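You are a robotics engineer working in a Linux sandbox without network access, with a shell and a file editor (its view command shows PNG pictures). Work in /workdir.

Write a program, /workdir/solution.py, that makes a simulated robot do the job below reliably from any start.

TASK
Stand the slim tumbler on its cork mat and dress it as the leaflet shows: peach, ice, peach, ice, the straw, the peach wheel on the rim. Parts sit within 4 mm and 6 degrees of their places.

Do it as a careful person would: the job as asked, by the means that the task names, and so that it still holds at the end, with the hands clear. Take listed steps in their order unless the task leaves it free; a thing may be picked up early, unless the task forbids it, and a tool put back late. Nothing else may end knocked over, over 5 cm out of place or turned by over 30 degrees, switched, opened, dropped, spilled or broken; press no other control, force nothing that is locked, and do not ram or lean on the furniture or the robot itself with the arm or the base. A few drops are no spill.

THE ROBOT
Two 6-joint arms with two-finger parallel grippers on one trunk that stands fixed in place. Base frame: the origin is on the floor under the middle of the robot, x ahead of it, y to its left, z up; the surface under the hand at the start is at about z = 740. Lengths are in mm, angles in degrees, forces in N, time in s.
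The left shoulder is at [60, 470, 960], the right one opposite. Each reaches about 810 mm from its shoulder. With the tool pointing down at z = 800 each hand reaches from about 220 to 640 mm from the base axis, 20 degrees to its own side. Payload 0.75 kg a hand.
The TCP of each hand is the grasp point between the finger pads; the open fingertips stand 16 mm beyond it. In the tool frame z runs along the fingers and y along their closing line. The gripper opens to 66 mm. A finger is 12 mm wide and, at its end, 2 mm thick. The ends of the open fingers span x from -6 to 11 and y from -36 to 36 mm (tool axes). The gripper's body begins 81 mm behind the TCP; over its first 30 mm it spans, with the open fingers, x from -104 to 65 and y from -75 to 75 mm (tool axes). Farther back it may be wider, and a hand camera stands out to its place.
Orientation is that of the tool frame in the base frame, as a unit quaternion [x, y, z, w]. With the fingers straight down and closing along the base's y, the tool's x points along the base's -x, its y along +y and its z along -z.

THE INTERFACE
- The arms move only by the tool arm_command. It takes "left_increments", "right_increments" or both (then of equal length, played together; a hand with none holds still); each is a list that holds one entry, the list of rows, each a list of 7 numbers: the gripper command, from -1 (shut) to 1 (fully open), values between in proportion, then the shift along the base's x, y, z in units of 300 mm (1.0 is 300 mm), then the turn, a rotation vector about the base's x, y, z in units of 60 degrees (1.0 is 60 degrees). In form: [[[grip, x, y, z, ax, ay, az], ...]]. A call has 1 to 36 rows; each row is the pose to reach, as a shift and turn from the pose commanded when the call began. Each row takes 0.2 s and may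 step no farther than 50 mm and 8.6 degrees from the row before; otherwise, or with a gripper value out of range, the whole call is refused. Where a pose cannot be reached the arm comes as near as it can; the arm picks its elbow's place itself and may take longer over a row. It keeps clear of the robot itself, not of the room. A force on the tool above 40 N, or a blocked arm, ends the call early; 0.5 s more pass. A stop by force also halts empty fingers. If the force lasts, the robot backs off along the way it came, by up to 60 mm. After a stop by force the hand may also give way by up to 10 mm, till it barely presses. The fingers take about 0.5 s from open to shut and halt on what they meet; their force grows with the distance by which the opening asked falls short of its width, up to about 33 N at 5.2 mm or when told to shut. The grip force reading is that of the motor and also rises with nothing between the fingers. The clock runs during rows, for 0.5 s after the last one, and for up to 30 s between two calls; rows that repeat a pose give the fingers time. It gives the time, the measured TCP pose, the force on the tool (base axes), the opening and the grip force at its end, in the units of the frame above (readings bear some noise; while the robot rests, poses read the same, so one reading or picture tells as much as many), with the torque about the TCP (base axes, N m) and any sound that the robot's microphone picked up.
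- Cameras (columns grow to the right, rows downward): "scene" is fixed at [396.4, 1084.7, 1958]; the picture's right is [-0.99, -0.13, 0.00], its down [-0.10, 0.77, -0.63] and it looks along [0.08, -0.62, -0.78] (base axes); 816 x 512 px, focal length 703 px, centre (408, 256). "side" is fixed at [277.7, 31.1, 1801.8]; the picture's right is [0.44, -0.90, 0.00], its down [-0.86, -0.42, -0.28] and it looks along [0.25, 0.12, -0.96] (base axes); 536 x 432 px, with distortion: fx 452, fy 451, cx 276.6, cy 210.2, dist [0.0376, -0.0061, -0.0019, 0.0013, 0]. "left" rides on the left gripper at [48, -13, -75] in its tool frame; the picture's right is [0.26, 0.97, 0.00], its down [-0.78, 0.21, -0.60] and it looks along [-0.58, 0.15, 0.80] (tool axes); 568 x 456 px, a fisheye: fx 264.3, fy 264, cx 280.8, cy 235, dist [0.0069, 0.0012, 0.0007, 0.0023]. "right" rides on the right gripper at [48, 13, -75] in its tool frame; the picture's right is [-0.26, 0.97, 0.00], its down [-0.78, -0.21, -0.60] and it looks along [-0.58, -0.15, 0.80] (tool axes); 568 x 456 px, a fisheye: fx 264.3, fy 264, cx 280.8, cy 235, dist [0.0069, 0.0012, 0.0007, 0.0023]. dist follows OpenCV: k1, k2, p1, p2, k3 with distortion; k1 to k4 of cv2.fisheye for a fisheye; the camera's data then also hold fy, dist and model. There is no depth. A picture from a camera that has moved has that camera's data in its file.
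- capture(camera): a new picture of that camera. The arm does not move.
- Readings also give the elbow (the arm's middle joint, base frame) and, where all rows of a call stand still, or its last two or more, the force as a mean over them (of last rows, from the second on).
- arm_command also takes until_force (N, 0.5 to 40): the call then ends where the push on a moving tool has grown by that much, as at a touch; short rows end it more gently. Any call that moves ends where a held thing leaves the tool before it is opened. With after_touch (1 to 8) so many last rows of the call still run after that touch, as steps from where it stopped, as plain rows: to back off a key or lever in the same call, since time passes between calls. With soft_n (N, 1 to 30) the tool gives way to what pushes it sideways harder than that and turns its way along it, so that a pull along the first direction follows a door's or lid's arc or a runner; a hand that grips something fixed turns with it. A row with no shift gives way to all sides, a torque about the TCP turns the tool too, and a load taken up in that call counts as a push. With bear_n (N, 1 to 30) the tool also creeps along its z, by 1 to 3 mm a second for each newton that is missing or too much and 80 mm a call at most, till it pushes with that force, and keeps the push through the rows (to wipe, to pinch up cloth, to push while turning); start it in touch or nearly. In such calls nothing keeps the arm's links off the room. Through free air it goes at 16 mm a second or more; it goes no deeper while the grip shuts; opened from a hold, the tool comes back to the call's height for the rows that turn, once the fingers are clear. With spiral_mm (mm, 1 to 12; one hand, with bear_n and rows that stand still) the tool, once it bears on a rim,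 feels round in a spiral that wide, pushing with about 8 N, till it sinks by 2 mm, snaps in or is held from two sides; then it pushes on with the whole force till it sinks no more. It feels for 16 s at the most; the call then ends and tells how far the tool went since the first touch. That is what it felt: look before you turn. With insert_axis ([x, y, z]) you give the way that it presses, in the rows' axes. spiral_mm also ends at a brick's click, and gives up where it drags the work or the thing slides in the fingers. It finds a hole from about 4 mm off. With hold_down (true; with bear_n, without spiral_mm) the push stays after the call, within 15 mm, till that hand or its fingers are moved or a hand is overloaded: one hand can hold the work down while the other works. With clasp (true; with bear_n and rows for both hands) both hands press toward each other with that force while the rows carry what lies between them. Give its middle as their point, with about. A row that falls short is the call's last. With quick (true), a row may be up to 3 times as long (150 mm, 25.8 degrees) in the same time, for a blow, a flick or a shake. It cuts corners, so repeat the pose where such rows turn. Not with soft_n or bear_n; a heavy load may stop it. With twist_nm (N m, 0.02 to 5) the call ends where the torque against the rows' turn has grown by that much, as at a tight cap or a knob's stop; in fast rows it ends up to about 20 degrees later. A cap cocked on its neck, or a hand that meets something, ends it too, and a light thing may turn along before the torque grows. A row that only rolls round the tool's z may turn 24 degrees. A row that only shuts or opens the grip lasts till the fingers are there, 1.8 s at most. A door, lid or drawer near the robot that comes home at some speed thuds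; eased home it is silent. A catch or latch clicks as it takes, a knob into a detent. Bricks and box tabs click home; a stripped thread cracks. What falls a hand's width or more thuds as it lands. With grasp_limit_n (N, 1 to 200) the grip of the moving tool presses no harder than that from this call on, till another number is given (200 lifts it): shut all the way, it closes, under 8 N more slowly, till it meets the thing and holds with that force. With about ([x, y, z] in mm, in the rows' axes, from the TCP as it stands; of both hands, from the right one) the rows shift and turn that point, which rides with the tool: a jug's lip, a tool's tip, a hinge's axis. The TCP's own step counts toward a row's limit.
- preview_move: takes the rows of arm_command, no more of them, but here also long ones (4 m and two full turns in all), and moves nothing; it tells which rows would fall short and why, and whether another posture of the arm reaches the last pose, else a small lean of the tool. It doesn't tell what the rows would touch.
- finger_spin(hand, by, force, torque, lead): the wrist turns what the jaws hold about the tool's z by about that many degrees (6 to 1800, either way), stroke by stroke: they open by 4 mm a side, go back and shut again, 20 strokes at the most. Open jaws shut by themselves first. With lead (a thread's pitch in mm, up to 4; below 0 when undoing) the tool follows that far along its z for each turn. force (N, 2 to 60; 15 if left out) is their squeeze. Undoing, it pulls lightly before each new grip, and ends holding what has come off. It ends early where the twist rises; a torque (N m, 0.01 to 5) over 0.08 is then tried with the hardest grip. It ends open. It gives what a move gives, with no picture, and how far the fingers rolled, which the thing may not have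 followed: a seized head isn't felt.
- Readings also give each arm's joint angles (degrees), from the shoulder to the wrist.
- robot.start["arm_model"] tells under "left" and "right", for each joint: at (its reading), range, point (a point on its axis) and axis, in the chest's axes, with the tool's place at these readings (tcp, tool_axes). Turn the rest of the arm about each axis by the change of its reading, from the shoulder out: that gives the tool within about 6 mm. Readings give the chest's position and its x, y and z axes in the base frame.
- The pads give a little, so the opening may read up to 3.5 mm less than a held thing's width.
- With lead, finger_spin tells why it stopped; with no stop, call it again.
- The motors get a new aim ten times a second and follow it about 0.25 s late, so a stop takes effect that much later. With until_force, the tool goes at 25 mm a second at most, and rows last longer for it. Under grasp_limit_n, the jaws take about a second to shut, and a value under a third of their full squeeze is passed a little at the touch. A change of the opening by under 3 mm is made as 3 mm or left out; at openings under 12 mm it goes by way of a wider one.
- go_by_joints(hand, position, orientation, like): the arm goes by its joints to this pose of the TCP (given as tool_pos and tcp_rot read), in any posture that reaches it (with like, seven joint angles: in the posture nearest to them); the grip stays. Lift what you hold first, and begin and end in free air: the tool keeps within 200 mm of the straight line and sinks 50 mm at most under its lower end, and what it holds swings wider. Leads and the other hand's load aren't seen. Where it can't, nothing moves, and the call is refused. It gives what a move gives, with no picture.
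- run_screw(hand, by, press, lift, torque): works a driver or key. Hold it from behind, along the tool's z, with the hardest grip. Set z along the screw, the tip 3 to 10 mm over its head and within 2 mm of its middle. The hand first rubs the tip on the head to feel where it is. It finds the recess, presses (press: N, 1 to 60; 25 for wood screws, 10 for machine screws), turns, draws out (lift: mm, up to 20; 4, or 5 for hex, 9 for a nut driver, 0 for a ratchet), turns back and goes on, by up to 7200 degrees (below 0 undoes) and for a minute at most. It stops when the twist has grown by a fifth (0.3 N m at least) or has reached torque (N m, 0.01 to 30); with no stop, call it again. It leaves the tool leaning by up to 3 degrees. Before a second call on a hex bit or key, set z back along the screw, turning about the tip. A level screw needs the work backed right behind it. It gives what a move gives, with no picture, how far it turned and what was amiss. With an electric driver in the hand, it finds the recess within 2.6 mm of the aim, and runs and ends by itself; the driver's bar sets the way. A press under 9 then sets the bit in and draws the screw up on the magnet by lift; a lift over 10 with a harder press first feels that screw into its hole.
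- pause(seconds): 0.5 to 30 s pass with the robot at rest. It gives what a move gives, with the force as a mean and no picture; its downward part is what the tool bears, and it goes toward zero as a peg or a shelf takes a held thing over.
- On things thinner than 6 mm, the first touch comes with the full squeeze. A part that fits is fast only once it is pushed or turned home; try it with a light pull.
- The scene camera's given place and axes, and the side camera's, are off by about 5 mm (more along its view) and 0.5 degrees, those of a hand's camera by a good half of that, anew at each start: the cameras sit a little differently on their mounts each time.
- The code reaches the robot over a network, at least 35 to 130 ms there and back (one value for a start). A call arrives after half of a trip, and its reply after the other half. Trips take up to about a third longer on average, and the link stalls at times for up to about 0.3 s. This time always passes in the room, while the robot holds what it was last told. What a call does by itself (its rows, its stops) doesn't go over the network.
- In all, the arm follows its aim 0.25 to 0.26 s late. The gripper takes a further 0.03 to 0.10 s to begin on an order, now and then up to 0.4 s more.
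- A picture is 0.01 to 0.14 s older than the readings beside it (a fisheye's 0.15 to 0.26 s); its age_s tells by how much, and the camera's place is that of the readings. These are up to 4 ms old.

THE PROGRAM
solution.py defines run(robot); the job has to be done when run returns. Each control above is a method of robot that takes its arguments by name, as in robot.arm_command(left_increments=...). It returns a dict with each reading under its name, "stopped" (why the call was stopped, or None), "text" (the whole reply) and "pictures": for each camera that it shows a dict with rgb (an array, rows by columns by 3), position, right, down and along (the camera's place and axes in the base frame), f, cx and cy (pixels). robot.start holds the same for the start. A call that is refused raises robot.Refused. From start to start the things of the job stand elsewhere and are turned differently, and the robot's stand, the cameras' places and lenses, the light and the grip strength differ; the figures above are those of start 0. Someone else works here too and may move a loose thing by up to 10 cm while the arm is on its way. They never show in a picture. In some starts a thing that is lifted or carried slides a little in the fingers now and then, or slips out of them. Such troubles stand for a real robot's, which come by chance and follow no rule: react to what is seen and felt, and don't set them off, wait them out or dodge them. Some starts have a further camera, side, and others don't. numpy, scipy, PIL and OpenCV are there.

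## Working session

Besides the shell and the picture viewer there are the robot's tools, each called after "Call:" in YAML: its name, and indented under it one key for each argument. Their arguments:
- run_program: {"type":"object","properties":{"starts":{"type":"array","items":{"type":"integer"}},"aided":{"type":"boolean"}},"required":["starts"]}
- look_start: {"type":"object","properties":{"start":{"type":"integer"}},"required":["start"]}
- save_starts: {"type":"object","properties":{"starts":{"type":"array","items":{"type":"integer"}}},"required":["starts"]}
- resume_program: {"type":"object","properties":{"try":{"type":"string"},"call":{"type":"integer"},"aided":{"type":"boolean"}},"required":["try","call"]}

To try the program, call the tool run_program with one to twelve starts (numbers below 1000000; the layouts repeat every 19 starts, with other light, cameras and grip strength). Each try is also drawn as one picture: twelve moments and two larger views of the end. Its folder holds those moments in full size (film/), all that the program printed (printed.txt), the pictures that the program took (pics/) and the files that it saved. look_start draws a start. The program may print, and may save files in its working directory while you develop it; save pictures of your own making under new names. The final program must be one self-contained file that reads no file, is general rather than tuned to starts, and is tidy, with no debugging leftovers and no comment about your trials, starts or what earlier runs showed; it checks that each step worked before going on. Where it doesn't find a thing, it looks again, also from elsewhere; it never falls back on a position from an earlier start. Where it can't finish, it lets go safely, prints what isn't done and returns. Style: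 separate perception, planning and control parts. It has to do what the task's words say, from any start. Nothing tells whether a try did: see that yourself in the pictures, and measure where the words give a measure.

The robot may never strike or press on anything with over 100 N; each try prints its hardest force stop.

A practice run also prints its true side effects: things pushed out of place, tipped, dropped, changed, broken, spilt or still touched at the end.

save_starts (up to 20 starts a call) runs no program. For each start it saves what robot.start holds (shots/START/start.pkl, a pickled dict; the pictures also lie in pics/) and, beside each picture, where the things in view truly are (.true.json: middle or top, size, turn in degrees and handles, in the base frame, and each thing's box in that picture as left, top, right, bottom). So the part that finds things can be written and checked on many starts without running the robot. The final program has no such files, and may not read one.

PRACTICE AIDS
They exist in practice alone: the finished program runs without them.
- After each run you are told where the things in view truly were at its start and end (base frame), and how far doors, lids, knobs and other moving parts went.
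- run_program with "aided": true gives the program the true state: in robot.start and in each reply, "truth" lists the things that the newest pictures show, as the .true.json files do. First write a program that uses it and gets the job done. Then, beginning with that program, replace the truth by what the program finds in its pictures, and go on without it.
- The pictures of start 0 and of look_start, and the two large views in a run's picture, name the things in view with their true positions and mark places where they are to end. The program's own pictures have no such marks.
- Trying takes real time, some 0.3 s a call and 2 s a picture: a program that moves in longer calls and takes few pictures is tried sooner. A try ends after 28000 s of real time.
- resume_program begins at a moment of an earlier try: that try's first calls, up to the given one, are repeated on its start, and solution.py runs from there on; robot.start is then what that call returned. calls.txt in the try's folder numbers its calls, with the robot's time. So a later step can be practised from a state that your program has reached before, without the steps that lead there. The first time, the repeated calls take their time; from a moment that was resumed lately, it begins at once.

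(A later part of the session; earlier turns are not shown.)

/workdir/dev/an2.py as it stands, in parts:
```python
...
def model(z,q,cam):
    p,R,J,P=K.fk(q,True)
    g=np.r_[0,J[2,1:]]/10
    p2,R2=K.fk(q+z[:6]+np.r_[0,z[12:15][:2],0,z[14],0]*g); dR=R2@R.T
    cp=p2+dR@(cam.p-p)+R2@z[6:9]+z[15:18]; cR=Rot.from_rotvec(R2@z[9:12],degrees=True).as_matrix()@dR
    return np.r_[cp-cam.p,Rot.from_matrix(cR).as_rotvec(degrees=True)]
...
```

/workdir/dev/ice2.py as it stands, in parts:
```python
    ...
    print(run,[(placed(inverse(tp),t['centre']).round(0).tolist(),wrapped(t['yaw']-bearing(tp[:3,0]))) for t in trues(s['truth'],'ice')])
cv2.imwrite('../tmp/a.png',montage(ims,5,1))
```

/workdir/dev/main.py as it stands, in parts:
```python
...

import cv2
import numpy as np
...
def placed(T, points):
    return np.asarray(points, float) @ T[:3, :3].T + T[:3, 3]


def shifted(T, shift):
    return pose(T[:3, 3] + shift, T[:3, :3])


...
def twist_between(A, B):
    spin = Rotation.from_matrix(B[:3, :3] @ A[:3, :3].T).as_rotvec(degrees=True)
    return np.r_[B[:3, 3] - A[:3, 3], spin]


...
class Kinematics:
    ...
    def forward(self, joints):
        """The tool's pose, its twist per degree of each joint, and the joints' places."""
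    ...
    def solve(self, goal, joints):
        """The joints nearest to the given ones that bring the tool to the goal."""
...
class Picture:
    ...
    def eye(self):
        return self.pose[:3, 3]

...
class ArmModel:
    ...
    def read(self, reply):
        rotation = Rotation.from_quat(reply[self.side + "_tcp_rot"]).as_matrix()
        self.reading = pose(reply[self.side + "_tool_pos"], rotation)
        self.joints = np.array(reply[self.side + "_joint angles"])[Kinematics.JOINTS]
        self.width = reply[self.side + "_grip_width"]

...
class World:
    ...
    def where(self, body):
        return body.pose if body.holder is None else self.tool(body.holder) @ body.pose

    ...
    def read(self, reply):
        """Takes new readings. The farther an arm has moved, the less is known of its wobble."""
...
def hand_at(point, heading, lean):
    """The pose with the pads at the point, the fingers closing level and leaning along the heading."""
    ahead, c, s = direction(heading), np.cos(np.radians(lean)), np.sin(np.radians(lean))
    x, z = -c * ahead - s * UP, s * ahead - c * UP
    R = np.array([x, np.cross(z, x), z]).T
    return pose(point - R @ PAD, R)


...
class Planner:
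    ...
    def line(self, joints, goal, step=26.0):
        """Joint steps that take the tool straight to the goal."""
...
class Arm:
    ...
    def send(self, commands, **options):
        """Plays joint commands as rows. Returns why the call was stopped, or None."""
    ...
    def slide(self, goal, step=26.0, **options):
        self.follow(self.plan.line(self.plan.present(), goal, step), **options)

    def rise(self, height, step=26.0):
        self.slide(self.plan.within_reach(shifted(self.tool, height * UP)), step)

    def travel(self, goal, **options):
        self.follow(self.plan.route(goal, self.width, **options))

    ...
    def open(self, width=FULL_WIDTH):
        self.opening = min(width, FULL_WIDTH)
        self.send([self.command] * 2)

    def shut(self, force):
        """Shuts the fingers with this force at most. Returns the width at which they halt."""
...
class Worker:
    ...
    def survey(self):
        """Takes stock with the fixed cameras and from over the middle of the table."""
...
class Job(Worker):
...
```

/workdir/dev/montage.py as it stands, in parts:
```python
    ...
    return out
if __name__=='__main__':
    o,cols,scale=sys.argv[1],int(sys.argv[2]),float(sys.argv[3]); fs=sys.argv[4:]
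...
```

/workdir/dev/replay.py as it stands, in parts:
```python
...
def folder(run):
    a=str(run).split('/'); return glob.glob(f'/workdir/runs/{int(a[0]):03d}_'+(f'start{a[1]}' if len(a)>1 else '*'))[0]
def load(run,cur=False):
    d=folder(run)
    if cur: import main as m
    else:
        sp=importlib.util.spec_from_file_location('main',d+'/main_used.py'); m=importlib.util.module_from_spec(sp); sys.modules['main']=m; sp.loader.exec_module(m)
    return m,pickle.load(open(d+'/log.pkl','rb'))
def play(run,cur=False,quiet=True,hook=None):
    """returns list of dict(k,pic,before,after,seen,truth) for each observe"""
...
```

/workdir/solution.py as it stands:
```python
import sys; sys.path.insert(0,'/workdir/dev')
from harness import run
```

View /workdir/tmp/a.png

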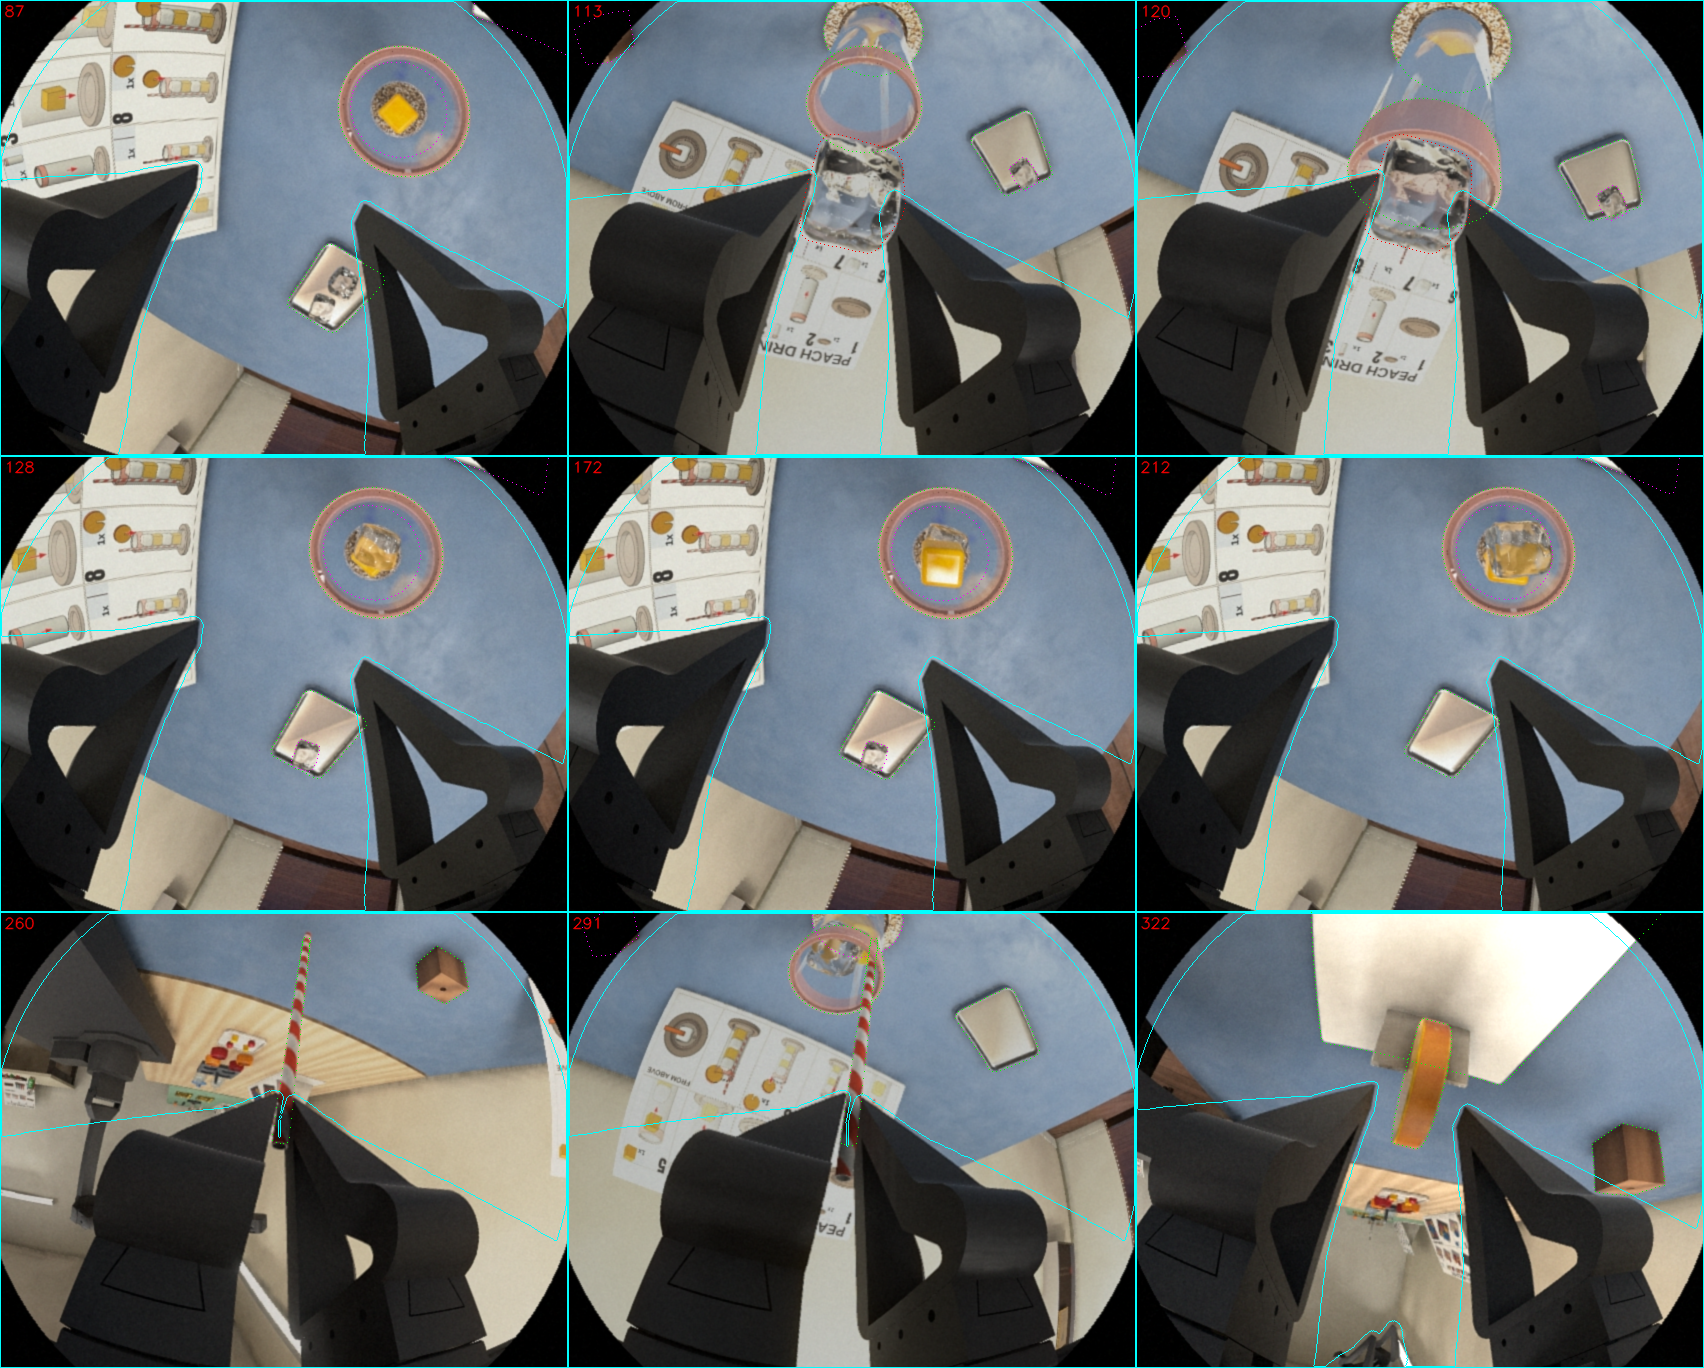

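```bash
cd /workdir/dev && cat > dr.py <<'E'
from replay import *
np.set_printoptions(precision=1,suppress=True,linewidth=190)
st,log=pickle.load(open(folder(sys.argv[1])+'/log.pkl','rb')); last=st
for k,(n,kw,r) in enumerate(log):
    if n=='capture' or isinstance(r,tuple): continue
    side='left' if 'left_increments' in kw else 'right'; rows=np.array(kw[side+'_increments'][0])
    if abs(rows[:,1:]).max()<1e-6 and k<int(sys.argv[2]):
        A=lambda x,q:np.array(x[side+q])
        print(k+1,side[0],f"dt {r['t']-last['t']:.1f} open {(rows[-1][0]+1)*33:.0f}",'dp',A(r,'_tool_pos')-A(last,'_tool_pos'),'dq',(A(r,'_joint angles')-A(last,'_joint angles'))[[0,1,3,4,5,6]],'F',A(last,'_force'),A(r,'_force'),'ff',r[side+'_finger_force'])
    last=r
print(log[61][2]['text'])
E
python dr.py 12 330
```

```text
20 l dt 1.4 open 0 dp [0.8 0.7 0.7] dq [ 0.  -0.1  0.  -0.2  0.  -0.1] F [ 2.2 -0.4 -5.1] [ 1.4  0.2 -0.6] ff 23.1
21 l dt 0.9 open 0 dp [0.1 0.  0.2] dq [ 0.   0.  -0.1  0.   0.1  0. ] F [ 1.4  0.2 -0.6] [ 1.6 -0.5 -0.3] ff 23.0
43 l dt 1.2 open 66 dp [ 0.1  0.2 -0.2] dq [ 0.1  0.   0.  -0.1  0.   0.1] F [ 1.2 -0.4  1.2] [-3.   1.2  0.8] ff 0.1
62 l dt 2.9 open 0 dp [0.2 0.1 1.6] dq [ 0.  -0.3  0.1 -0.2  0.   0.3] F [10.3 -9.  -7.5] [10.9 -8.9  0.2] ff 5.3
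63 l dt 0.9 open 0 dp [ 0.  -0.1  0.2] dq [0. 0. 0. 0. 0. 0.] F [10.9 -8.9  0.2] [10.9 -8.1  0.7] ff 5.4
84 l dt 1.0 open 30 dp [ 1.5 -0.8  0.2] dq [ 0.   0.   0.   0.  -0.5  0. ] F [-12.3   5.8  -0.1] [-4.3  1.6  1.1] ff 0.0
108 l dt 2.8 open 0 dp [-0.1  0.2  0. ] dq [0.  0.1 0.  0.  0.1 0. ] F [-9.   2.   0.7] [-11.7   2.    2.7] ff 8.7
109 l dt 0.9 open 0 dp [0.1 0.1 0. ] dq [ 0.   0.  -0.1  0.   0.   0. ] F [-11.7   2.    2.7] [-10.3   2.8   2.9] ff 8.0
125 l dt 0.9 open 35 dp [-0.6  0.1 -2.4] dq [ 0.   0.3 -0.2  0.   0.3  0.1] F [-1.7  1.6  3. ] [-6.7  3.5  0.3] ff 0.1
146 l dt 2.4 open 0 dp [-1.1  0.7 -1.4] dq [ 0.   0.   0.3  0.  -0.1  0.2] F [ 0.4 -1.3  3.1] [0.1 0.5 4.1] ff 3.5
147 l dt 1.0 open 0 dp [ 0.  -0.1  0. ] dq [0.1 0.1 0.  0.  0.  0. ] F [0.1 0.5 4.1] [-0.6  0.9  3.6] ff 3.1
169 l dt 1.2 open 31 dp [0.1 0.  0. ] dq [0. 0. 0. 0. 0. 0.] F [-4.2  1.9  1.3] [-10.8   5.3  -1. ] ff 0.1
192 l dt 3.1 open 0 dp [-1.  -0.7  0.1] dq [ 0.1 -0.2  0.4 -0.1 -0.3  0.1] F [18.   1.6 -5.6] [9.5 1.1 0. ] ff 9.8
193 l dt 0.9 open 0 dp [ 0.  -0.1  0.3] dq [0.  0.  0.1 0.  0.  0. ] F [9.5 1.1 0. ] [9.7 1.3 0.3] ff 9.5
209 l dt 1.1 open 36 dp [-1.  -0.6  0.7] dq [ 0.1 -0.4  0.7 -0.2 -0.6  0.5] F [16.8 -7.8 -1.2] [16.  -8.3 -0.5] ff 0.1
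231 r dt 3.9 open 0 dp [0.5 0.7 2.1] dq [ 0.1 -0.1  0.   0.3 -0.2 -0.1] F [ 9.1  3.3 -8.5] [7.3 2.3 0.1] ff 4.9
232 r dt 0.9 open 0 dp [0.  0.  0.3] dq [ 0.  -0.1  0.   0.   0.   0. ] F [7.3 2.3 0.1] [ 7.2  2.6 -0.6] ff 4.5
254 l dt 3.9 open 0 dp [-1.  -0.5 -1. ] dq [0.1 0.1 0.1 0.2 0.  0. ] F [-0.1  0.4  3.1] [-2.5  2.1  3.3] ff 5.8
255 l dt 0.9 open 0 dp [-0.1 -0.1  0. ] dq [0.  0.  0.1 0.  0.1 0. ] F [-2.5  2.1  3.3] [-2.7  1.5  3.2] ff 6.1
256 r dt 1.2 open 30 dp [ 0.1 -0.4 -0.3] dq [ 0.   0.   0.  -0.3  0.   0.1] F [ 4.3  3.3 -2.6] [ 2.4  2.  -3.2] ff 0.0
303 l dt 1.2 open 15 dp [-0.3 -0.5  0.1] dq [ 0.   0.  -0.1  0.3  0.  -0.5] F [-1.7  0.6 -4.8] [ 1.6 -0.5 -4.9] ff 0.1
305 l dt 1.4 open 66 dp [0.3 0.1 1.4] dq [ 0.  -0.1 -0.1  0.   0.   0. ] F [ 1.5 -0.6 -6.2] [ 6.4 -3.4 -1.2] ff 0.2
327 l dt 3.5 open 0 dp [ 1.8 -1.   1.9] dq [-0.1 -0.1 -0.1 -0.1 -0.3  0.2] F [ 0.9 -1.3 -6.2] [ 4.4 -3.8  0.2] ff 6.8
328 l dt 0.9 open 0 dp [ 0.1 -0.1  0.3] dq [ 0.  -0.1  0.   0.   0.   0. ] F [ 4.4 -3.8  0.2] [ 4.5 -4.7  0.4] ff 6.7
329 l dt 1.2 open 34 dp [0.1 0.1 0.3] dq [0.  0.  0.  0.  0.1 0. ] F [ 4.5 -4.7  0.4] [-1.   1.2 -4.4] ff 0.0
t: 77.2
left_tool_pos: [458.9, 71.3, 777.7]
left_tcp_rot: [0.835, 0.532, -0.116, 0.079]
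left_force: [10.9, -8.9, 0.2]
left_mean force: [10.66, -8.58, -2.34]
left_moment: [0.17, 0.14, -0.14]
left_grip_width: 26.1
left_finger_force: 5.3
left_joint angles: [39.6, 52.3, 0.0, 62.6, 17.5, 61.6, -83.3]
left_elbow: [270.9, 295.0, 1095.9]
right_tool_pos: [397.3, -341.6, 1023.0]
right_tcp_rot: [-0.181, 0.975, 0.033, 0.121]
right_force: [-0.6, 0.9, -0.5]
right_mean force: [0.15, -0.03, 0.2]
right_moment: [0.0, 0.0, -0.03]
right_grip_width: 66.0
right_finger_force: 0.0
right_joint angles: [20.1, -8.4, 0.0, 107.8, 1.6, 66.3, -1.5]
right_elbow: [74.0, -464.9, 1264.9]
left joints allow a turn about the tool's z of: [90.0, -250.0]
chest position: [0.0, 0.1, 960.0]
chest axes: [[1.0, 0.0, 0.0], [0.0, 1.0, 0.0], [0.0, 0.0, 1.0]]
```

```bash
cd /workdir && cat > dev/exp2.py <<'E'
import harness
from main import *
def entry(robot):
    job=Job(robot); job.survey(); arm=job.left; W=job.world
    def stand(n,label):
        out=[]
        for i in range(n):
            a=arm.model.reading.copy(); arm.send([arm.command]); out.append(twist_between(a,arm.model.reading)[:3].round(1).tolist())
        print(label,str(out).replace(' ',''),robot.log[-1][2]['left_force'])
    G=hand_at(np.array([570,245,1000.]),0,18); arm.travel(G); stand(3,'travel')
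    for rest in (1,4):
      for d in ([0,0,-20],[0,0,3],[0,0,-3],[3,0,0],[-3,0,0],[0,0,20]):
        G=shifted(arm.tool,d); arm.slide(G,10,rest=rest); e=twist_between(G,arm.tool); stand(3,f'rest {rest} {d} err {e[:3]}')
    for w in (40,44,30):
        a=arm.model.reading.copy(); arm.open(w); print('open',w,twist_between(a,arm.model.reading),robot.log[-1][2]['left_force'])
    a=arm.model.reading.copy(); arm.shut(4); print('shut',twist_between(a,arm.model.reading),robot.log[-1][2]['left_force'],arm.width)
def run(robot): harness.run(robot,entry)
E
printf "import sys; sys.path.insert(0,'/workdir/dev')\nfrom exp2 import run\n" > solution.py
```

```text
(no output)
```

Call:
run_program:
  starts: [0]
  aided: true

```text
start 0: the program ran to its end; ended at 68 s after 60 calls; force stops 0; side effects: none; picture: runs/013_start0/film.png
truly, at the start (base frame, mm): rimmed cork mat middle [588.0, 239.0, 745.0], turned -75.0 degrees; slim sugared tumbler middle [538.0, 382.0, 820.0], turned -92.0 degrees; peach piece middle [418.0, 125.0, 764.0], turned -91.0 degrees; ice block middle [678.0, 501.0, 760.0], turned -112.0 degrees; peach piece middle [456.0, 69.0, 764.0], turned -111.0 degrees; ice block middle [647.0, 450.0, 760.0], turned -126.0 degrees; peach wheel middle [418.0, 17.0, 786.0], turned -103.0 degrees; striped straw middle [611.0, -86.0, 841.0], turned -90.0 degrees; garnish board middle [430.0, 65.0, 761.0], turned -103.0 degrees
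truly, at the end (base frame, mm): rimmed cork mat middle [588.0, 239.0, 745.0], turned -75.0 degrees; slim sugared tumbler middle [538.0, 382.0, 820.0], turned -92.0 degrees; peach piece middle [418.0, 125.0, 764.0], turned -91.0 degrees; ice block middle [678.0, 501.0, 760.0], turned -112.0 degrees; peach piece middle [456.0, 69.0, 764.0], turned -111.0 degrees; ice block middle [647.0, 450.0, 760.0], turned -126.0 degrees; peach wheel middle [418.0, 17.0, 786.0], turned -103.0 degrees; striped straw middle [611.0, -86.0, 841.0], turned -90.0 degrees; peach cube middle [349.0, -549.0, 753.0], turned -105.0 degrees; garnish board middle [430.0, 65.0, 761.0], turned -103.0 degrees; cocktail cherry middle [396.0, -561.0, 753.0], turned -78.0 degrees; leaflet middle [874.0, 166.0, 873.0], turned -107.0 degrees; steel ice pan middle [665.0, 475.0, 746.0], turned -120.0 degrees; square fruit dish middle [366.0, -579.0, 746.0], turned -105.0 degrees; peach cube middle [383.0, -609.0, 753.0], turned -87.0 degrees; wooden straw stand middle [609.0, -84.0, 765.0], turned -90.0 degrees
travel [[0.0,0.0,0.0],[0.0,0.0,0.0],[0.0,0.0,0.0]] [7.5, -3.1, 2.3]
rest 1 [0, 0, -20] err [-0.8  0.1 -0.7] [[-0.1,0.0,0.0],[0.0,0.0,0.0],[-0.1,0.1,0.1]] [11.7, -5.6, 2.2]
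rest 1 [0, 0, 3] err [-1.2  0.2 -3.4] [[0.1,0.0,0.3],[-0.1,0.0,0.4],[0.0,-0.1,0.3]] [-1.3, 1.1, -4.0]
rest 1 [0, 0, -3] err [ 1.4 -0.7  3.2] [[0.0,0.0,-0.1],[0.0,0.0,-0.1],[-0.1,0.1,-0.1]] [6.3, -3.1, 3.2]
rest 1 [3, 0, 0] err [ -0.9   0.2 -10.1] [[0.1,0.0,0.0],[0.0,0.0,0.0],[0.1,0.0,0.0]] [-8.7, 4.3, -1.1]
rest 1 [-3, 0, 0] err [2.7 0.2 1.3] [[0.0,0.0,0.2],[-0.1,0.0,0.2],[0.2,0.1,0.2]] [10.0, -4.2, -1.7]
rest 1 [0, 0, 20] err [-2.6  0.  -6. ] [[0.0,-0.1,0.1],[0.1,0.0,0.1],[0.0,-0.1,0.2]] [-8.2, 4.5, -4.3]
rest 4 [0, 0, -20] err [2.4 0.  4.7] [[0.0,0.0,-0.2],[-0.1,0.0,-0.2],[0.0,0.2,-0.1]] [2.7, -1.2, 3.6]
rest 4 [0, 0, 3] err [-1.9  0.6  0.3] [[0.0,0.0,0.1],[0.0,-0.1,0.1],[0.0,0.0,0.0]] [2.6, -2.3, 0.5]
rest 4 [0, 0, -3] err [ 1.3 -1.1 -0.7] [[0.0,0.0,-0.1],[-0.1,0.0,-0.1],[-0.1,0.0,-0.1]] [4.9, -3.6, 2.7]
rest 4 [3, 0, 0] err [-2.9 -0.1  1.9] [[0.1,0.0,0.0],[0.1,0.0,0.1],[0.0,0.0,0.0]] [-11.4, 6.0, -2.1]
rest 4 [-3, 0, 0] err [3.  0.4 2.7] [[-0.1,0.0,0.2],[-0.1,0.0,0.1],[0.0,0.0,0.1]] [15.1, -7.5, 2.3]
rest 4 [0, 0, 20] err [-1.1  0.3 -3.2] [[0.0,0.0,0.1],[0.1,-0.1,0.0],[0.0,0.0,0.1]] [-9.8, 5.8, -4.2]
open 40 [ 0.1 -0.1  0.   0.   0.   0. ] [-10.2, 5.4, -3.1]
open 44 [ 0.  -0.1  0.1 -0.   0.   0.1] [-10.6, 5.1, -3.1]
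open 30 [0.1 0.  0.  0.  0.  0. ] [-9.7, 4.3, -2.7]
shut [ 0.1 -0.2  0.   0.2 -0.  -0.2] [-6.2, 4.3, -1.7] 0.3
calls 60 pics 1 cpu 3
```

```bash
cd /workdir/dev && cat > fr.py <<'E'
from replay import *
import matplotlib; matplotlib.use('Agg'); import matplotlib.pyplot as plt
def collect(run):
    R=[]
    def hook(m,r):
        o=m.Arm.send
        def send(self,commands,**kw):
            q0=self.model.joints.copy(); res=o(self,commands,**kw)
            R.append(dict(k=r.k,side=self.side,c=self.command.copy(),q=self.model.joints.copy(),q0=q0,lead=self.lead.copy(),play=self.play(self.model.joints),load=self.world.load(self.side) is not None,F=r.last[self.side+'_force']))
            return res
        m.Arm.send=send
    play(run,False,hook=hook); return R
if __name__=='__main__':
    R=collect(sys.argv[1]); pickle.dump(R,open('../tmp/fr.pkl','wb'))
    R=[x for x in R if x['side']=='left']
    fig,ax=plt.subplots(6,1,figsize=(16,11))
    for j in range(6):
        k=np.array([x['k'] for x in R]); e=np.array([x['c'][j]-x['q'][j] for x in R]); d=np.array([x['q'][j]-x['q0'][j] for x in R]); l=np.array([x['lead'][j] for x in R])
        ax[j].plot(k,e,'-',c='0.7'); ax[j].scatter(k,e,c=np.where(d>0.15,'r',np.where(d<-0.15,'b','k')),s=np.where(abs(d)>0.15,18,4)); ax[j].plot(k,l,'g:',lw=0.7)
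        for x in R:
            if x['load']: ax[j].axvspan(x['k']-.5,x['k']+.5,color='y',alpha=0.15,lw=0)
    plt.tight_layout(); plt.savefig('../tmp/a.png',dpi=100)
E
python fr.py 12
```

```text
Traceback (most recent call last):
  File "/workdir/dev/fr.py", line 2, in <module>
    import matplotlib; matplotlib.use('Agg'); import matplotlib.pyplot as plt
    ^^^^^^^^^^^^^^^^^
ModuleNotFoundError: No module named 'matplotlib'
```

View /workdir/tmp/a.png

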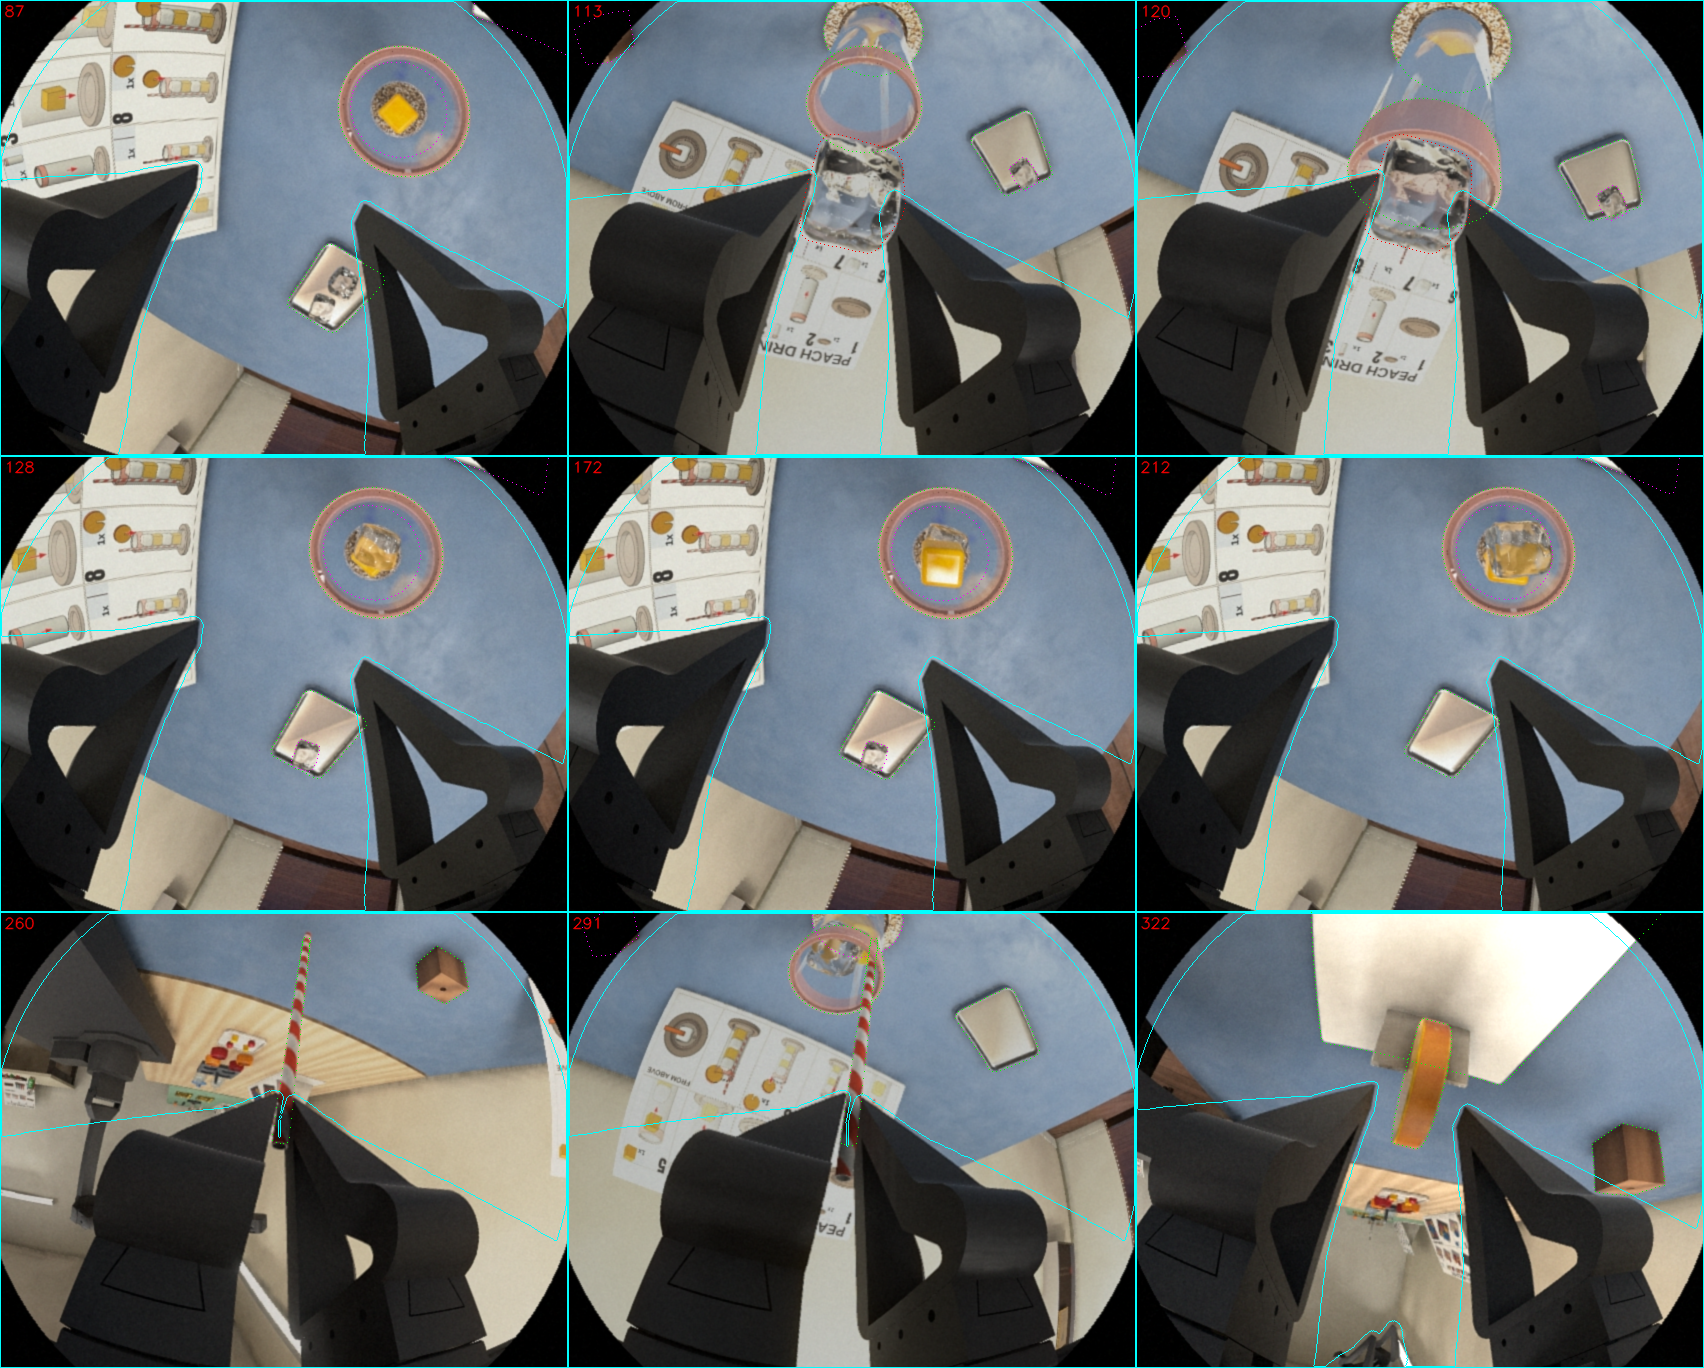

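```bash
cd /workdir/dev && python - <<'E'
s=open('fr.py').read()
s=s.replace("import matplotlib; matplotlib.use('Agg'); import matplotlib.pyplot as plt","import cv2")
s=s[:s.index("    fig,ax")]+'''    a,b=int(sys.argv[2]),int(sys.argv[3]); R=[x for x in R if a<=x['k']<=b]
    im=np.full((6*150,1500,3),255,np.uint8)
    for j in range(6):
        e=np.array([x['c'][j]-x['q'][j] for x in R]); sc=70/[0.6,2,1,1,1,1][j]; mid=np.median(e); y0=75+150*j; X=lambda k:int(20+(k-a)*1460/(b-a)); prev=None
        for x in R:
            if x['load']: cv2.line(im,(X(x['k']),y0-70),(X(x['k']),y0+70),(200,255,255),int(1460/(b-a))+1)
        cv2.line(im,(0,y0),(1500,y0),(200,200,200)); cv2.putText(im,f'j{j} mid {mid:.2f} +-{70/sc}',(2,y0-58),0,0.45,(0,0,0))
        for x,v in zip(R,e):
            d=x['q'][j]-x['q0'][j]; p=(X(x['k']),int(y0-(v-mid)*sc))
            if prev: cv2.line(im,prev,p,(190,190,190))
            prev=p; cv2.circle(im,p,3 if abs(d)>0.15 else 1,(0,0,255) if d>0.15 else (255,0,0) if d<-0.15 else (0,0,0),-1)
            cv2.circle(im,(p[0],int(y0-x['lead'][j]*sc)),1,(0,180,0),-1)
    cv2.imwrite('../tmp/a.png',im)
'''
open('fr.py','w').write(s)
E
python fr.py 12 0 220
```

```text
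(no output)
```

View /workdir/tmp/a.png

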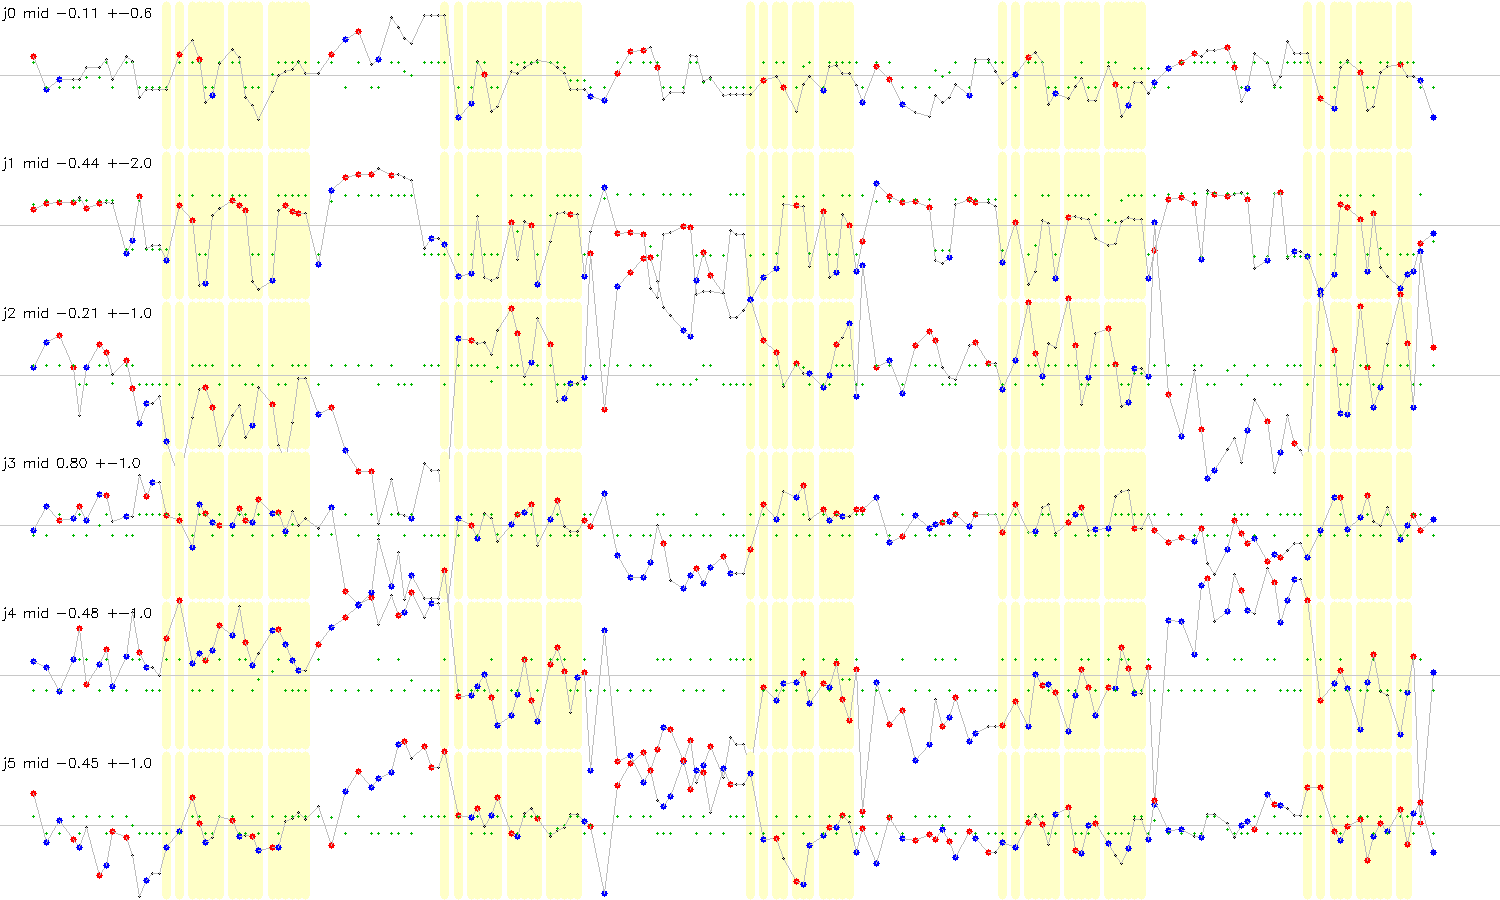

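```bash
cd /workdir/dev && cat > fr2.py <<'E'
from replay import *
import cv2
np.set_printoptions(precision=2,suppress=True,linewidth=190)
def collect(run):
    R=[]
    def hook(m,r):
        o=m.Arm.send
        def send(self,commands,**kw):
            q0=self.model.joints.copy(); c0=self.command.copy(); res=o(self,commands,**kw)
            T,J,pts=self.model.kinematics.forward(self.model.joints); Wr=np.r_[r.last[self.side+'_force'],r.last[self.side+'_moment']]
            tau=-(J[:3].T@Wr[:3]/np.radians(1)/1000+J[3:].T@Wr[3:])
            lev=np.cross(m.placed(T,[0,0,-100])-pts,-m.UP)
            R.append(dict(k=r.k,side=self.side,c=self.command.copy(),c0=c0,q=self.model.joints.copy(),q0=q0,tau=tau,load=self.world.load(self.side) is not None,n=len(commands),g=(lev*J[3:].T).sum(1),cmds=np.array(commands)))
            return res
        m.Arm.send=send
    play(run,False,hook=hook); return R
if __name__=='__main__':
  for run in sys.argv[1:]:
    R=collect(run); pickle.dump(R,open(f"../tmp/fr_{run.replace('/','_')}.pkl",'wb'))
    R=[x for x in R if x['side']=='left']
    P=[(a,b) for a,b in zip(R,R[1:]) if abs(b['q']-a['q']).max()<4 and a['load']==b['load'] and abs(b['c']-a['c']).max()>1e-6]
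    de=np.array([(b['c']-b['q'])-(a['c']-a['q']) for a,b in P]); dt=np.array([b['tau']-a['tau'] for a,b in P])
    kp=(de*dt).sum(0)/(de*de).sum(0); print(run,len(P),'kp',kp,'corr',np.array([np.corrcoef(de[:,j],dt[:,j])[0,1] for j in range(6)]),'res deg',np.std(de-dt/kp,0))
    for j in range(6):
        o=[]
        for sg in (1,-1):
            v=[x['tau'][j] for x in R if sg*(x['q'][j]-x['q0'][j])>0.25 and x['n']<9 and not x['load']]; o.append('%.2f+-%.2f(%d)'%(np.median(v),np.std(v),len(v)) if v else '-')
        print('  j',j,*o)
E
python fr2.py 12 7/1 7/3 7/4 7/6
```

```text
12 186 kp [ 1.09  0.92  4.71  0.19 -0.28 -0.03] corr [ 0.21  0.51  0.68  0.22 -0.05 -0.13] res deg [0.79 1.66 0.49 1.21 8.29 2.09]
  j 0 0.01+-0.30(9) -0.45+-0.61(3)
  j 1 1.55+-0.98(44) -1.78+-1.50(16)
  j 2 1.49+-1.05(33) -2.08+-0.89(25)
  j 3 -0.03+-0.19(53) -0.00+-0.18(37)
  j 4 -1.01+-1.36(31) 0.11+-1.27(55)
  j 5 -0.03+-0.05(39) 0.04+-0.04(54)
EXC AttributeError("'World' object has no attribute 'load'")/workdir/dev/fr2.py:23: RuntimeWarning: invalid value encountered in scalar divide
  kp=(de*dt).sum(0)/(de*de).sum(0); print(run,len(P),'kp',kp,'corr',np.array([np.corrcoef(de[:,j],dt[:,j])[0,1] for j in range(6)]),'res deg',np.std(de-dt/kp,0))
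Traceback (most recent call last):
  File "/workdir/dev/fr2.py", line 23, in <module>
    kp=(de*dt).sum(0)/(de*de).sum(0); print(run,len(P),'kp',kp,'corr',np.array([np.corrcoef(de[:,j],dt[:,j])[0,1] for j in range(6)]),'res deg',np.std(de-dt/kp,0))
                                                                                            ~~^^^^^
IndexError: too many indices for array: array is 1-dimensional, but 2 were indexed
```

```bash
cd /workdir && cat > dev/exp2.py <<'E'
import harness
from main import *
out=[]
def entry(robot):
    job=Job(robot); job.survey(); W=job.world
    for arm,P in ((job.left,[((570,245,1000),0,18),((570,245,1080),0,30),((420,60,900),-100,18),((620,480,850),10,20)]),(job.right,[((520,-200,1000),70,70)])):
      for p,h,l in P:
        arm.travel(hand_at(np.array(p,float),h,l)); o=[]
        for j in range(6):
            e=np.eye(6)[j]; X=[1,3,2.4,2,2,2][j]
            def mv(d):
                a=arm.model.kinematics.solve(arm.model.reading,arm.model.joints); c=arm.command
                arm.send([c+e*d*f for f in (.33,.66,1,1,1)]); return (arm.model.kinematics.solve(arm.model.reading,arm.model.joints)-a)[j]
            mv(X*.7); a=mv(-X); b=mv(X*.8); c=mv(-X*.5); o.append('%.2f/%.2f'%((X+a)/2,(X*.8-b)/2))
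        out.append(f"{arm.side[0]} {p} "+' '.join(o)+' play %.2f'%arm.play(arm.model.joints)[1]+str(arm.model.joints.round()))
        arm.rise(60)
def run(robot):
    harness.QUIET=True; harness.run(robot,entry); print('\n'.join(out))
E
```

```text
(no output)
```

Call:
run_program:
  starts: [0,4,7]

```text
start 0: the program ran to its end; ended at 230 s after 133 calls; force stops 0; side effects: none; picture: runs/014_start0/film.png
truly, at the start (base frame, mm): rimmed cork mat middle [588.0, 239.0, 745.0], turned -75.0 degrees; slim sugared tumbler middle [538.0, 382.0, 820.0], turned -92.0 degrees; peach piece middle [418.0, 125.0, 764.0], turned -91.0 degrees; ice block middle [678.0, 501.0, 760.0], turned -112.0 degrees; peach piece middle [456.0, 69.0, 764.0], turned -111.0 degrees; ice block middle [647.0, 450.0, 760.0], turned -126.0 degrees; peach wheel middle [418.0, 17.0, 786.0], turned -103.0 degrees; striped straw middle [611.0, -86.0, 841.0], turned -90.0 degrees; garnish board middle [430.0, 65.0, 761.0], turned -103.0 degrees
truly, at the end (base frame, mm): rimmed cork mat middle [588.0, 239.0, 745.0], turned -75.0 degrees; slim sugared tumbler middle [538.0, 382.0, 820.0], turned -92.0 degrees; peach piece middle [418.0, 125.0, 764.0], turned -91.0 degrees; ice block middle [678.0, 501.0, 760.0], turned -112.0 degrees; peach piece middle [456.0, 69.0, 764.0], turned -111.0 degrees; ice block middle [647.0, 450.0, 760.0], turned -126.0 degrees; peach wheel middle [418.0, 17.0, 786.0], turned -103.0 degrees; striped straw middle [611.0, -86.0, 841.0], turned -90.0 degrees; steel ice pan middle [665.0, 475.0, 746.0], turned -120.0 degrees; wooden straw stand middle [609.0, -84.0, 765.0], turned -90.0 degrees; leaflet middle [874.0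, 166.0, 873.0], turned -107.0 degrees; garnish board middle [430.0, 65.0, 761.0], turned -103.0 degrees
calls 133 pics 1 cpu 4
l (570, 245, 1000) 0.19/0.09 0.95/1.08 0.03/0.18 0.10/0.18 0.26/0.21 0.28/0.29 play 0.81[ 27.  31.  56. -10.  77.  24.]
l (570, 245, 1080) 0.09/0.09 0.89/0.75 0.14/0.26 0.43/0.36 0.50/0.53 0.26/0.23 play 0.78[ 29.  22.  58. -16.  74.  27.]
l (420, 60, 900) 0.11/0.10 0.84/1.00 0.40/0.16 0.03/0.14 0.27/0.22 0.35/0.30 play 0.79[ 43.  34.  73.  16.  64. -65.]
l (620, 480, 850) 0.01/0.08 0.90/0.87 0.30/0.37 0.31/0.32 0.44/0.22 0.05/-0.05 play 0.81[ 1. 37. 78. -8. 48. 12.]
r (520, -200, 1000) 0.06/0.18 0.82/0.83 0.40/0.34 0.51/0.63 0.17/0.41 0.08/0.01 play 0.70[  12.   18.  104.   84.   53. -111.]

start 4: the program ran to its end; ended at 227 s after 133 calls; force stops 0; side effects: none; picture: runs/014_start4/film.png
truly, at the start (base frame, mm): rimmed cork mat middle [574.0, 240.0, 745.0], turned -114.0 degrees; slim sugared tumbler middle [684.0, 384.0, 820.0], turned -123.0 degrees; peach piece middle [458.0, 144.0, 764.0], turned -99.0 degrees; ice block middle [592.0, 536.0, 760.0], turned -95.0 degrees; peach piece middle [489.0, 84.0, 764.0], turned -119.0 degrees; ice block middle [578.0, 479.0, 760.0], turned -109.0 degrees; peach wheel middle [444.0, 37.0, 786.0], turned -111.0 degrees; striped straw middle [574.0, -179.0, 841.0], turned -74.0 degrees; garnish board middle [462.0, 84.0, 761.0], turned -111.0 degrees; wooden straw stand middle [571.0, -178.0, 765.0], turned -74.0 degrees; steel ice pan middle [587.0, 508.0, 746.0], turned -103.0 degrees
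truly, at the end (base frame, mm): rimmed cork mat middle [574.0, 240.0, 745.0], turned -114.0 degrees; slim sugared tumbler middle [684.0, 384.0, 820.0], turned -123.0 degrees; peach piece middle [458.0, 144.0, 764.0], turned -99.0 degrees; ice block middle [592.0, 536.0, 760.0], turned -95.0 degrees; peach piece middle [489.0, 84.0, 764.0], turned -119.0 degrees; ice block middle [578.0, 479.0, 760.0], turned -109.0 degrees; peach wheel middle [444.0, 37.0, 786.0], turned -111.0 degrees; striped straw middle [574.0, -179.0, 841.0], turned -74.0 degrees; steel ice pan middle [587.0, 508.0, 746.0], turned -103.0 degrees; wooden straw stand middle [571.0, -178.0, 765.0], turned -74.0 degrees; garnish board middle [462.0, 84.0, 761.0], turned -111.0 degrees; leaflet middle [872.0, 167.0, 873.0], turned -107.0 degrees
calls 133 pics 1 cpu 4
l (570, 245, 1000) 0.13/0.14 0.79/0.80 0.03/0.15 0.21/0.44 0.32/0.40 0.18/0.18 play 0.80[26. 29. 59. -8. 76. 30.]
l (570, 245, 1080) 0.13/0.12 1.09/0.93 0.18/0.07 0.46/0.36 0.50/0.19 0.22/0.10 play 0.77[ 28.  22.  58. -14.  74.  31.]
l (420, 60, 900) 0.08/0.09 1.00/0.88 0.29/0.32 0.03/0.03 0.11/0.40 0.06/0.32 play 0.80[ 41.  35.  70.  18.  68. -61.]
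l (620, 480, 850) 0.14/0.14 0.91/0.90 0.12/0.26 0.15/0.10 0.45/0.37 0.03/0.15 play 0.79[-1. 34. 82. -5. 45. 15.]
r (520, -200, 1000) 0.22/0.13 0.71/0.81 0.25/0.26 0.13/-0.07 0.37/0.26 0.61/0.59 play 0.70[  12.   19.  104.   84.   53. -111.]

start 7: the program ran to its end; ended at 233 s after 133 calls; force stops 0; side effects: none; picture: runs/014_start7/film.png
truly, at the start (base frame, mm): rimmed cork mat middle [543.0, 218.0, 745.0], turned -120.0 degrees; slim sugared tumbler middle [612.0, 392.0, 820.0], turned -141.0 degrees; peach piece middle [388.0, 139.0, 764.0], turned -111.0 degrees; ice block middle [515.0, 537.0, 760.0], turned -92.0 degrees; peach piece middle [405.0, 74.0, 764.0], turned -131.0 degrees; ice block middle [504.0, 479.0, 760.0], turned -106.0 degrees; peach wheel middle [351.0, 37.0, 786.0], turned -123.0 degrees; striped straw middle [469.0, -64.0, 841.0], turned -137.0 degrees; garnish board middle [378.0, 79.0, 761.0], turned -123.0 degrees; wooden straw stand middle [469.0, -61.0, 765.0], turned -137.0 degrees; steel ice pan middle [512.0, 509.0, 746.0], turned -100.0 degrees
truly, at the end (base frame, mm): rimmed cork mat middle [543.0, 218.0, 745.0], turned -120.0 degrees; slim sugared tumbler middle [612.0, 392.0, 820.0], turned -141.0 degrees; peach piece middle [388.0, 139.0, 764.0], turned -111.0 degrees; ice block middle [515.0, 537.0, 760.0], turned -92.0 degrees; peach piece middle [405.0, 74.0, 764.0], turned -131.0 degrees; ice block middle [504.0, 479.0, 760.0], turned -106.0 degrees; peach wheel middle [351.0, 37.0, 786.0], turned -123.0 degrees; striped straw middle [469.0, -64.0, 841.0], turned -137.0 degrees; steel ice pan middle [512.0, 509.0, 746.0], turned -100.0 degrees; wooden straw stand middle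 [469.0, -61.0, 765.0], turned -137.0 degrees; leaflet middle [863.0, 165.0, 873.0], turned -112.0 degrees; garnish board middle [378.0, 79.0, 761.0], turned -123.0 degrees
calls 133 pics 1 cpu 4
l (570, 245, 1000) 0.19/0.13 0.70/0.86 0.10/-0.20 0.11/0.19 0.12/0.23 0.23/0.13 play 0.80[26. 29. 60. -6. 73. 30.]
l (570, 245, 1080) 0.10/0.07 1.02/0.93 0.37/0.14 0.41/0.37 0.34/0.44 0.38/0.25 play 0.77[ 27.  20.  60. -12.  70.  32.]
l (420, 60, 900) 0.16/0.08 1.04/1.21 0.31/0.22 0.15/0.10 0.06/0.12 0.12/0.19 play 0.80[ 41.  34.  72.  20.  64. -61.]
l (620, 480, 850) 0.19/0.07 0.99/0.99 0.11/0.08 -0.03/0.01 -0.13/0.18 0.00/0.17 play 0.79[-1. 33. 83. -2. 41. 14.]
r (520, -200, 1000) 0.16/0.16 1.03/0.78 0.30/0.34 0.30/0.42 0.31/0.29 0.42/0.37 play 0.70[  12.   19.  104.   84.   53. -111.]
```

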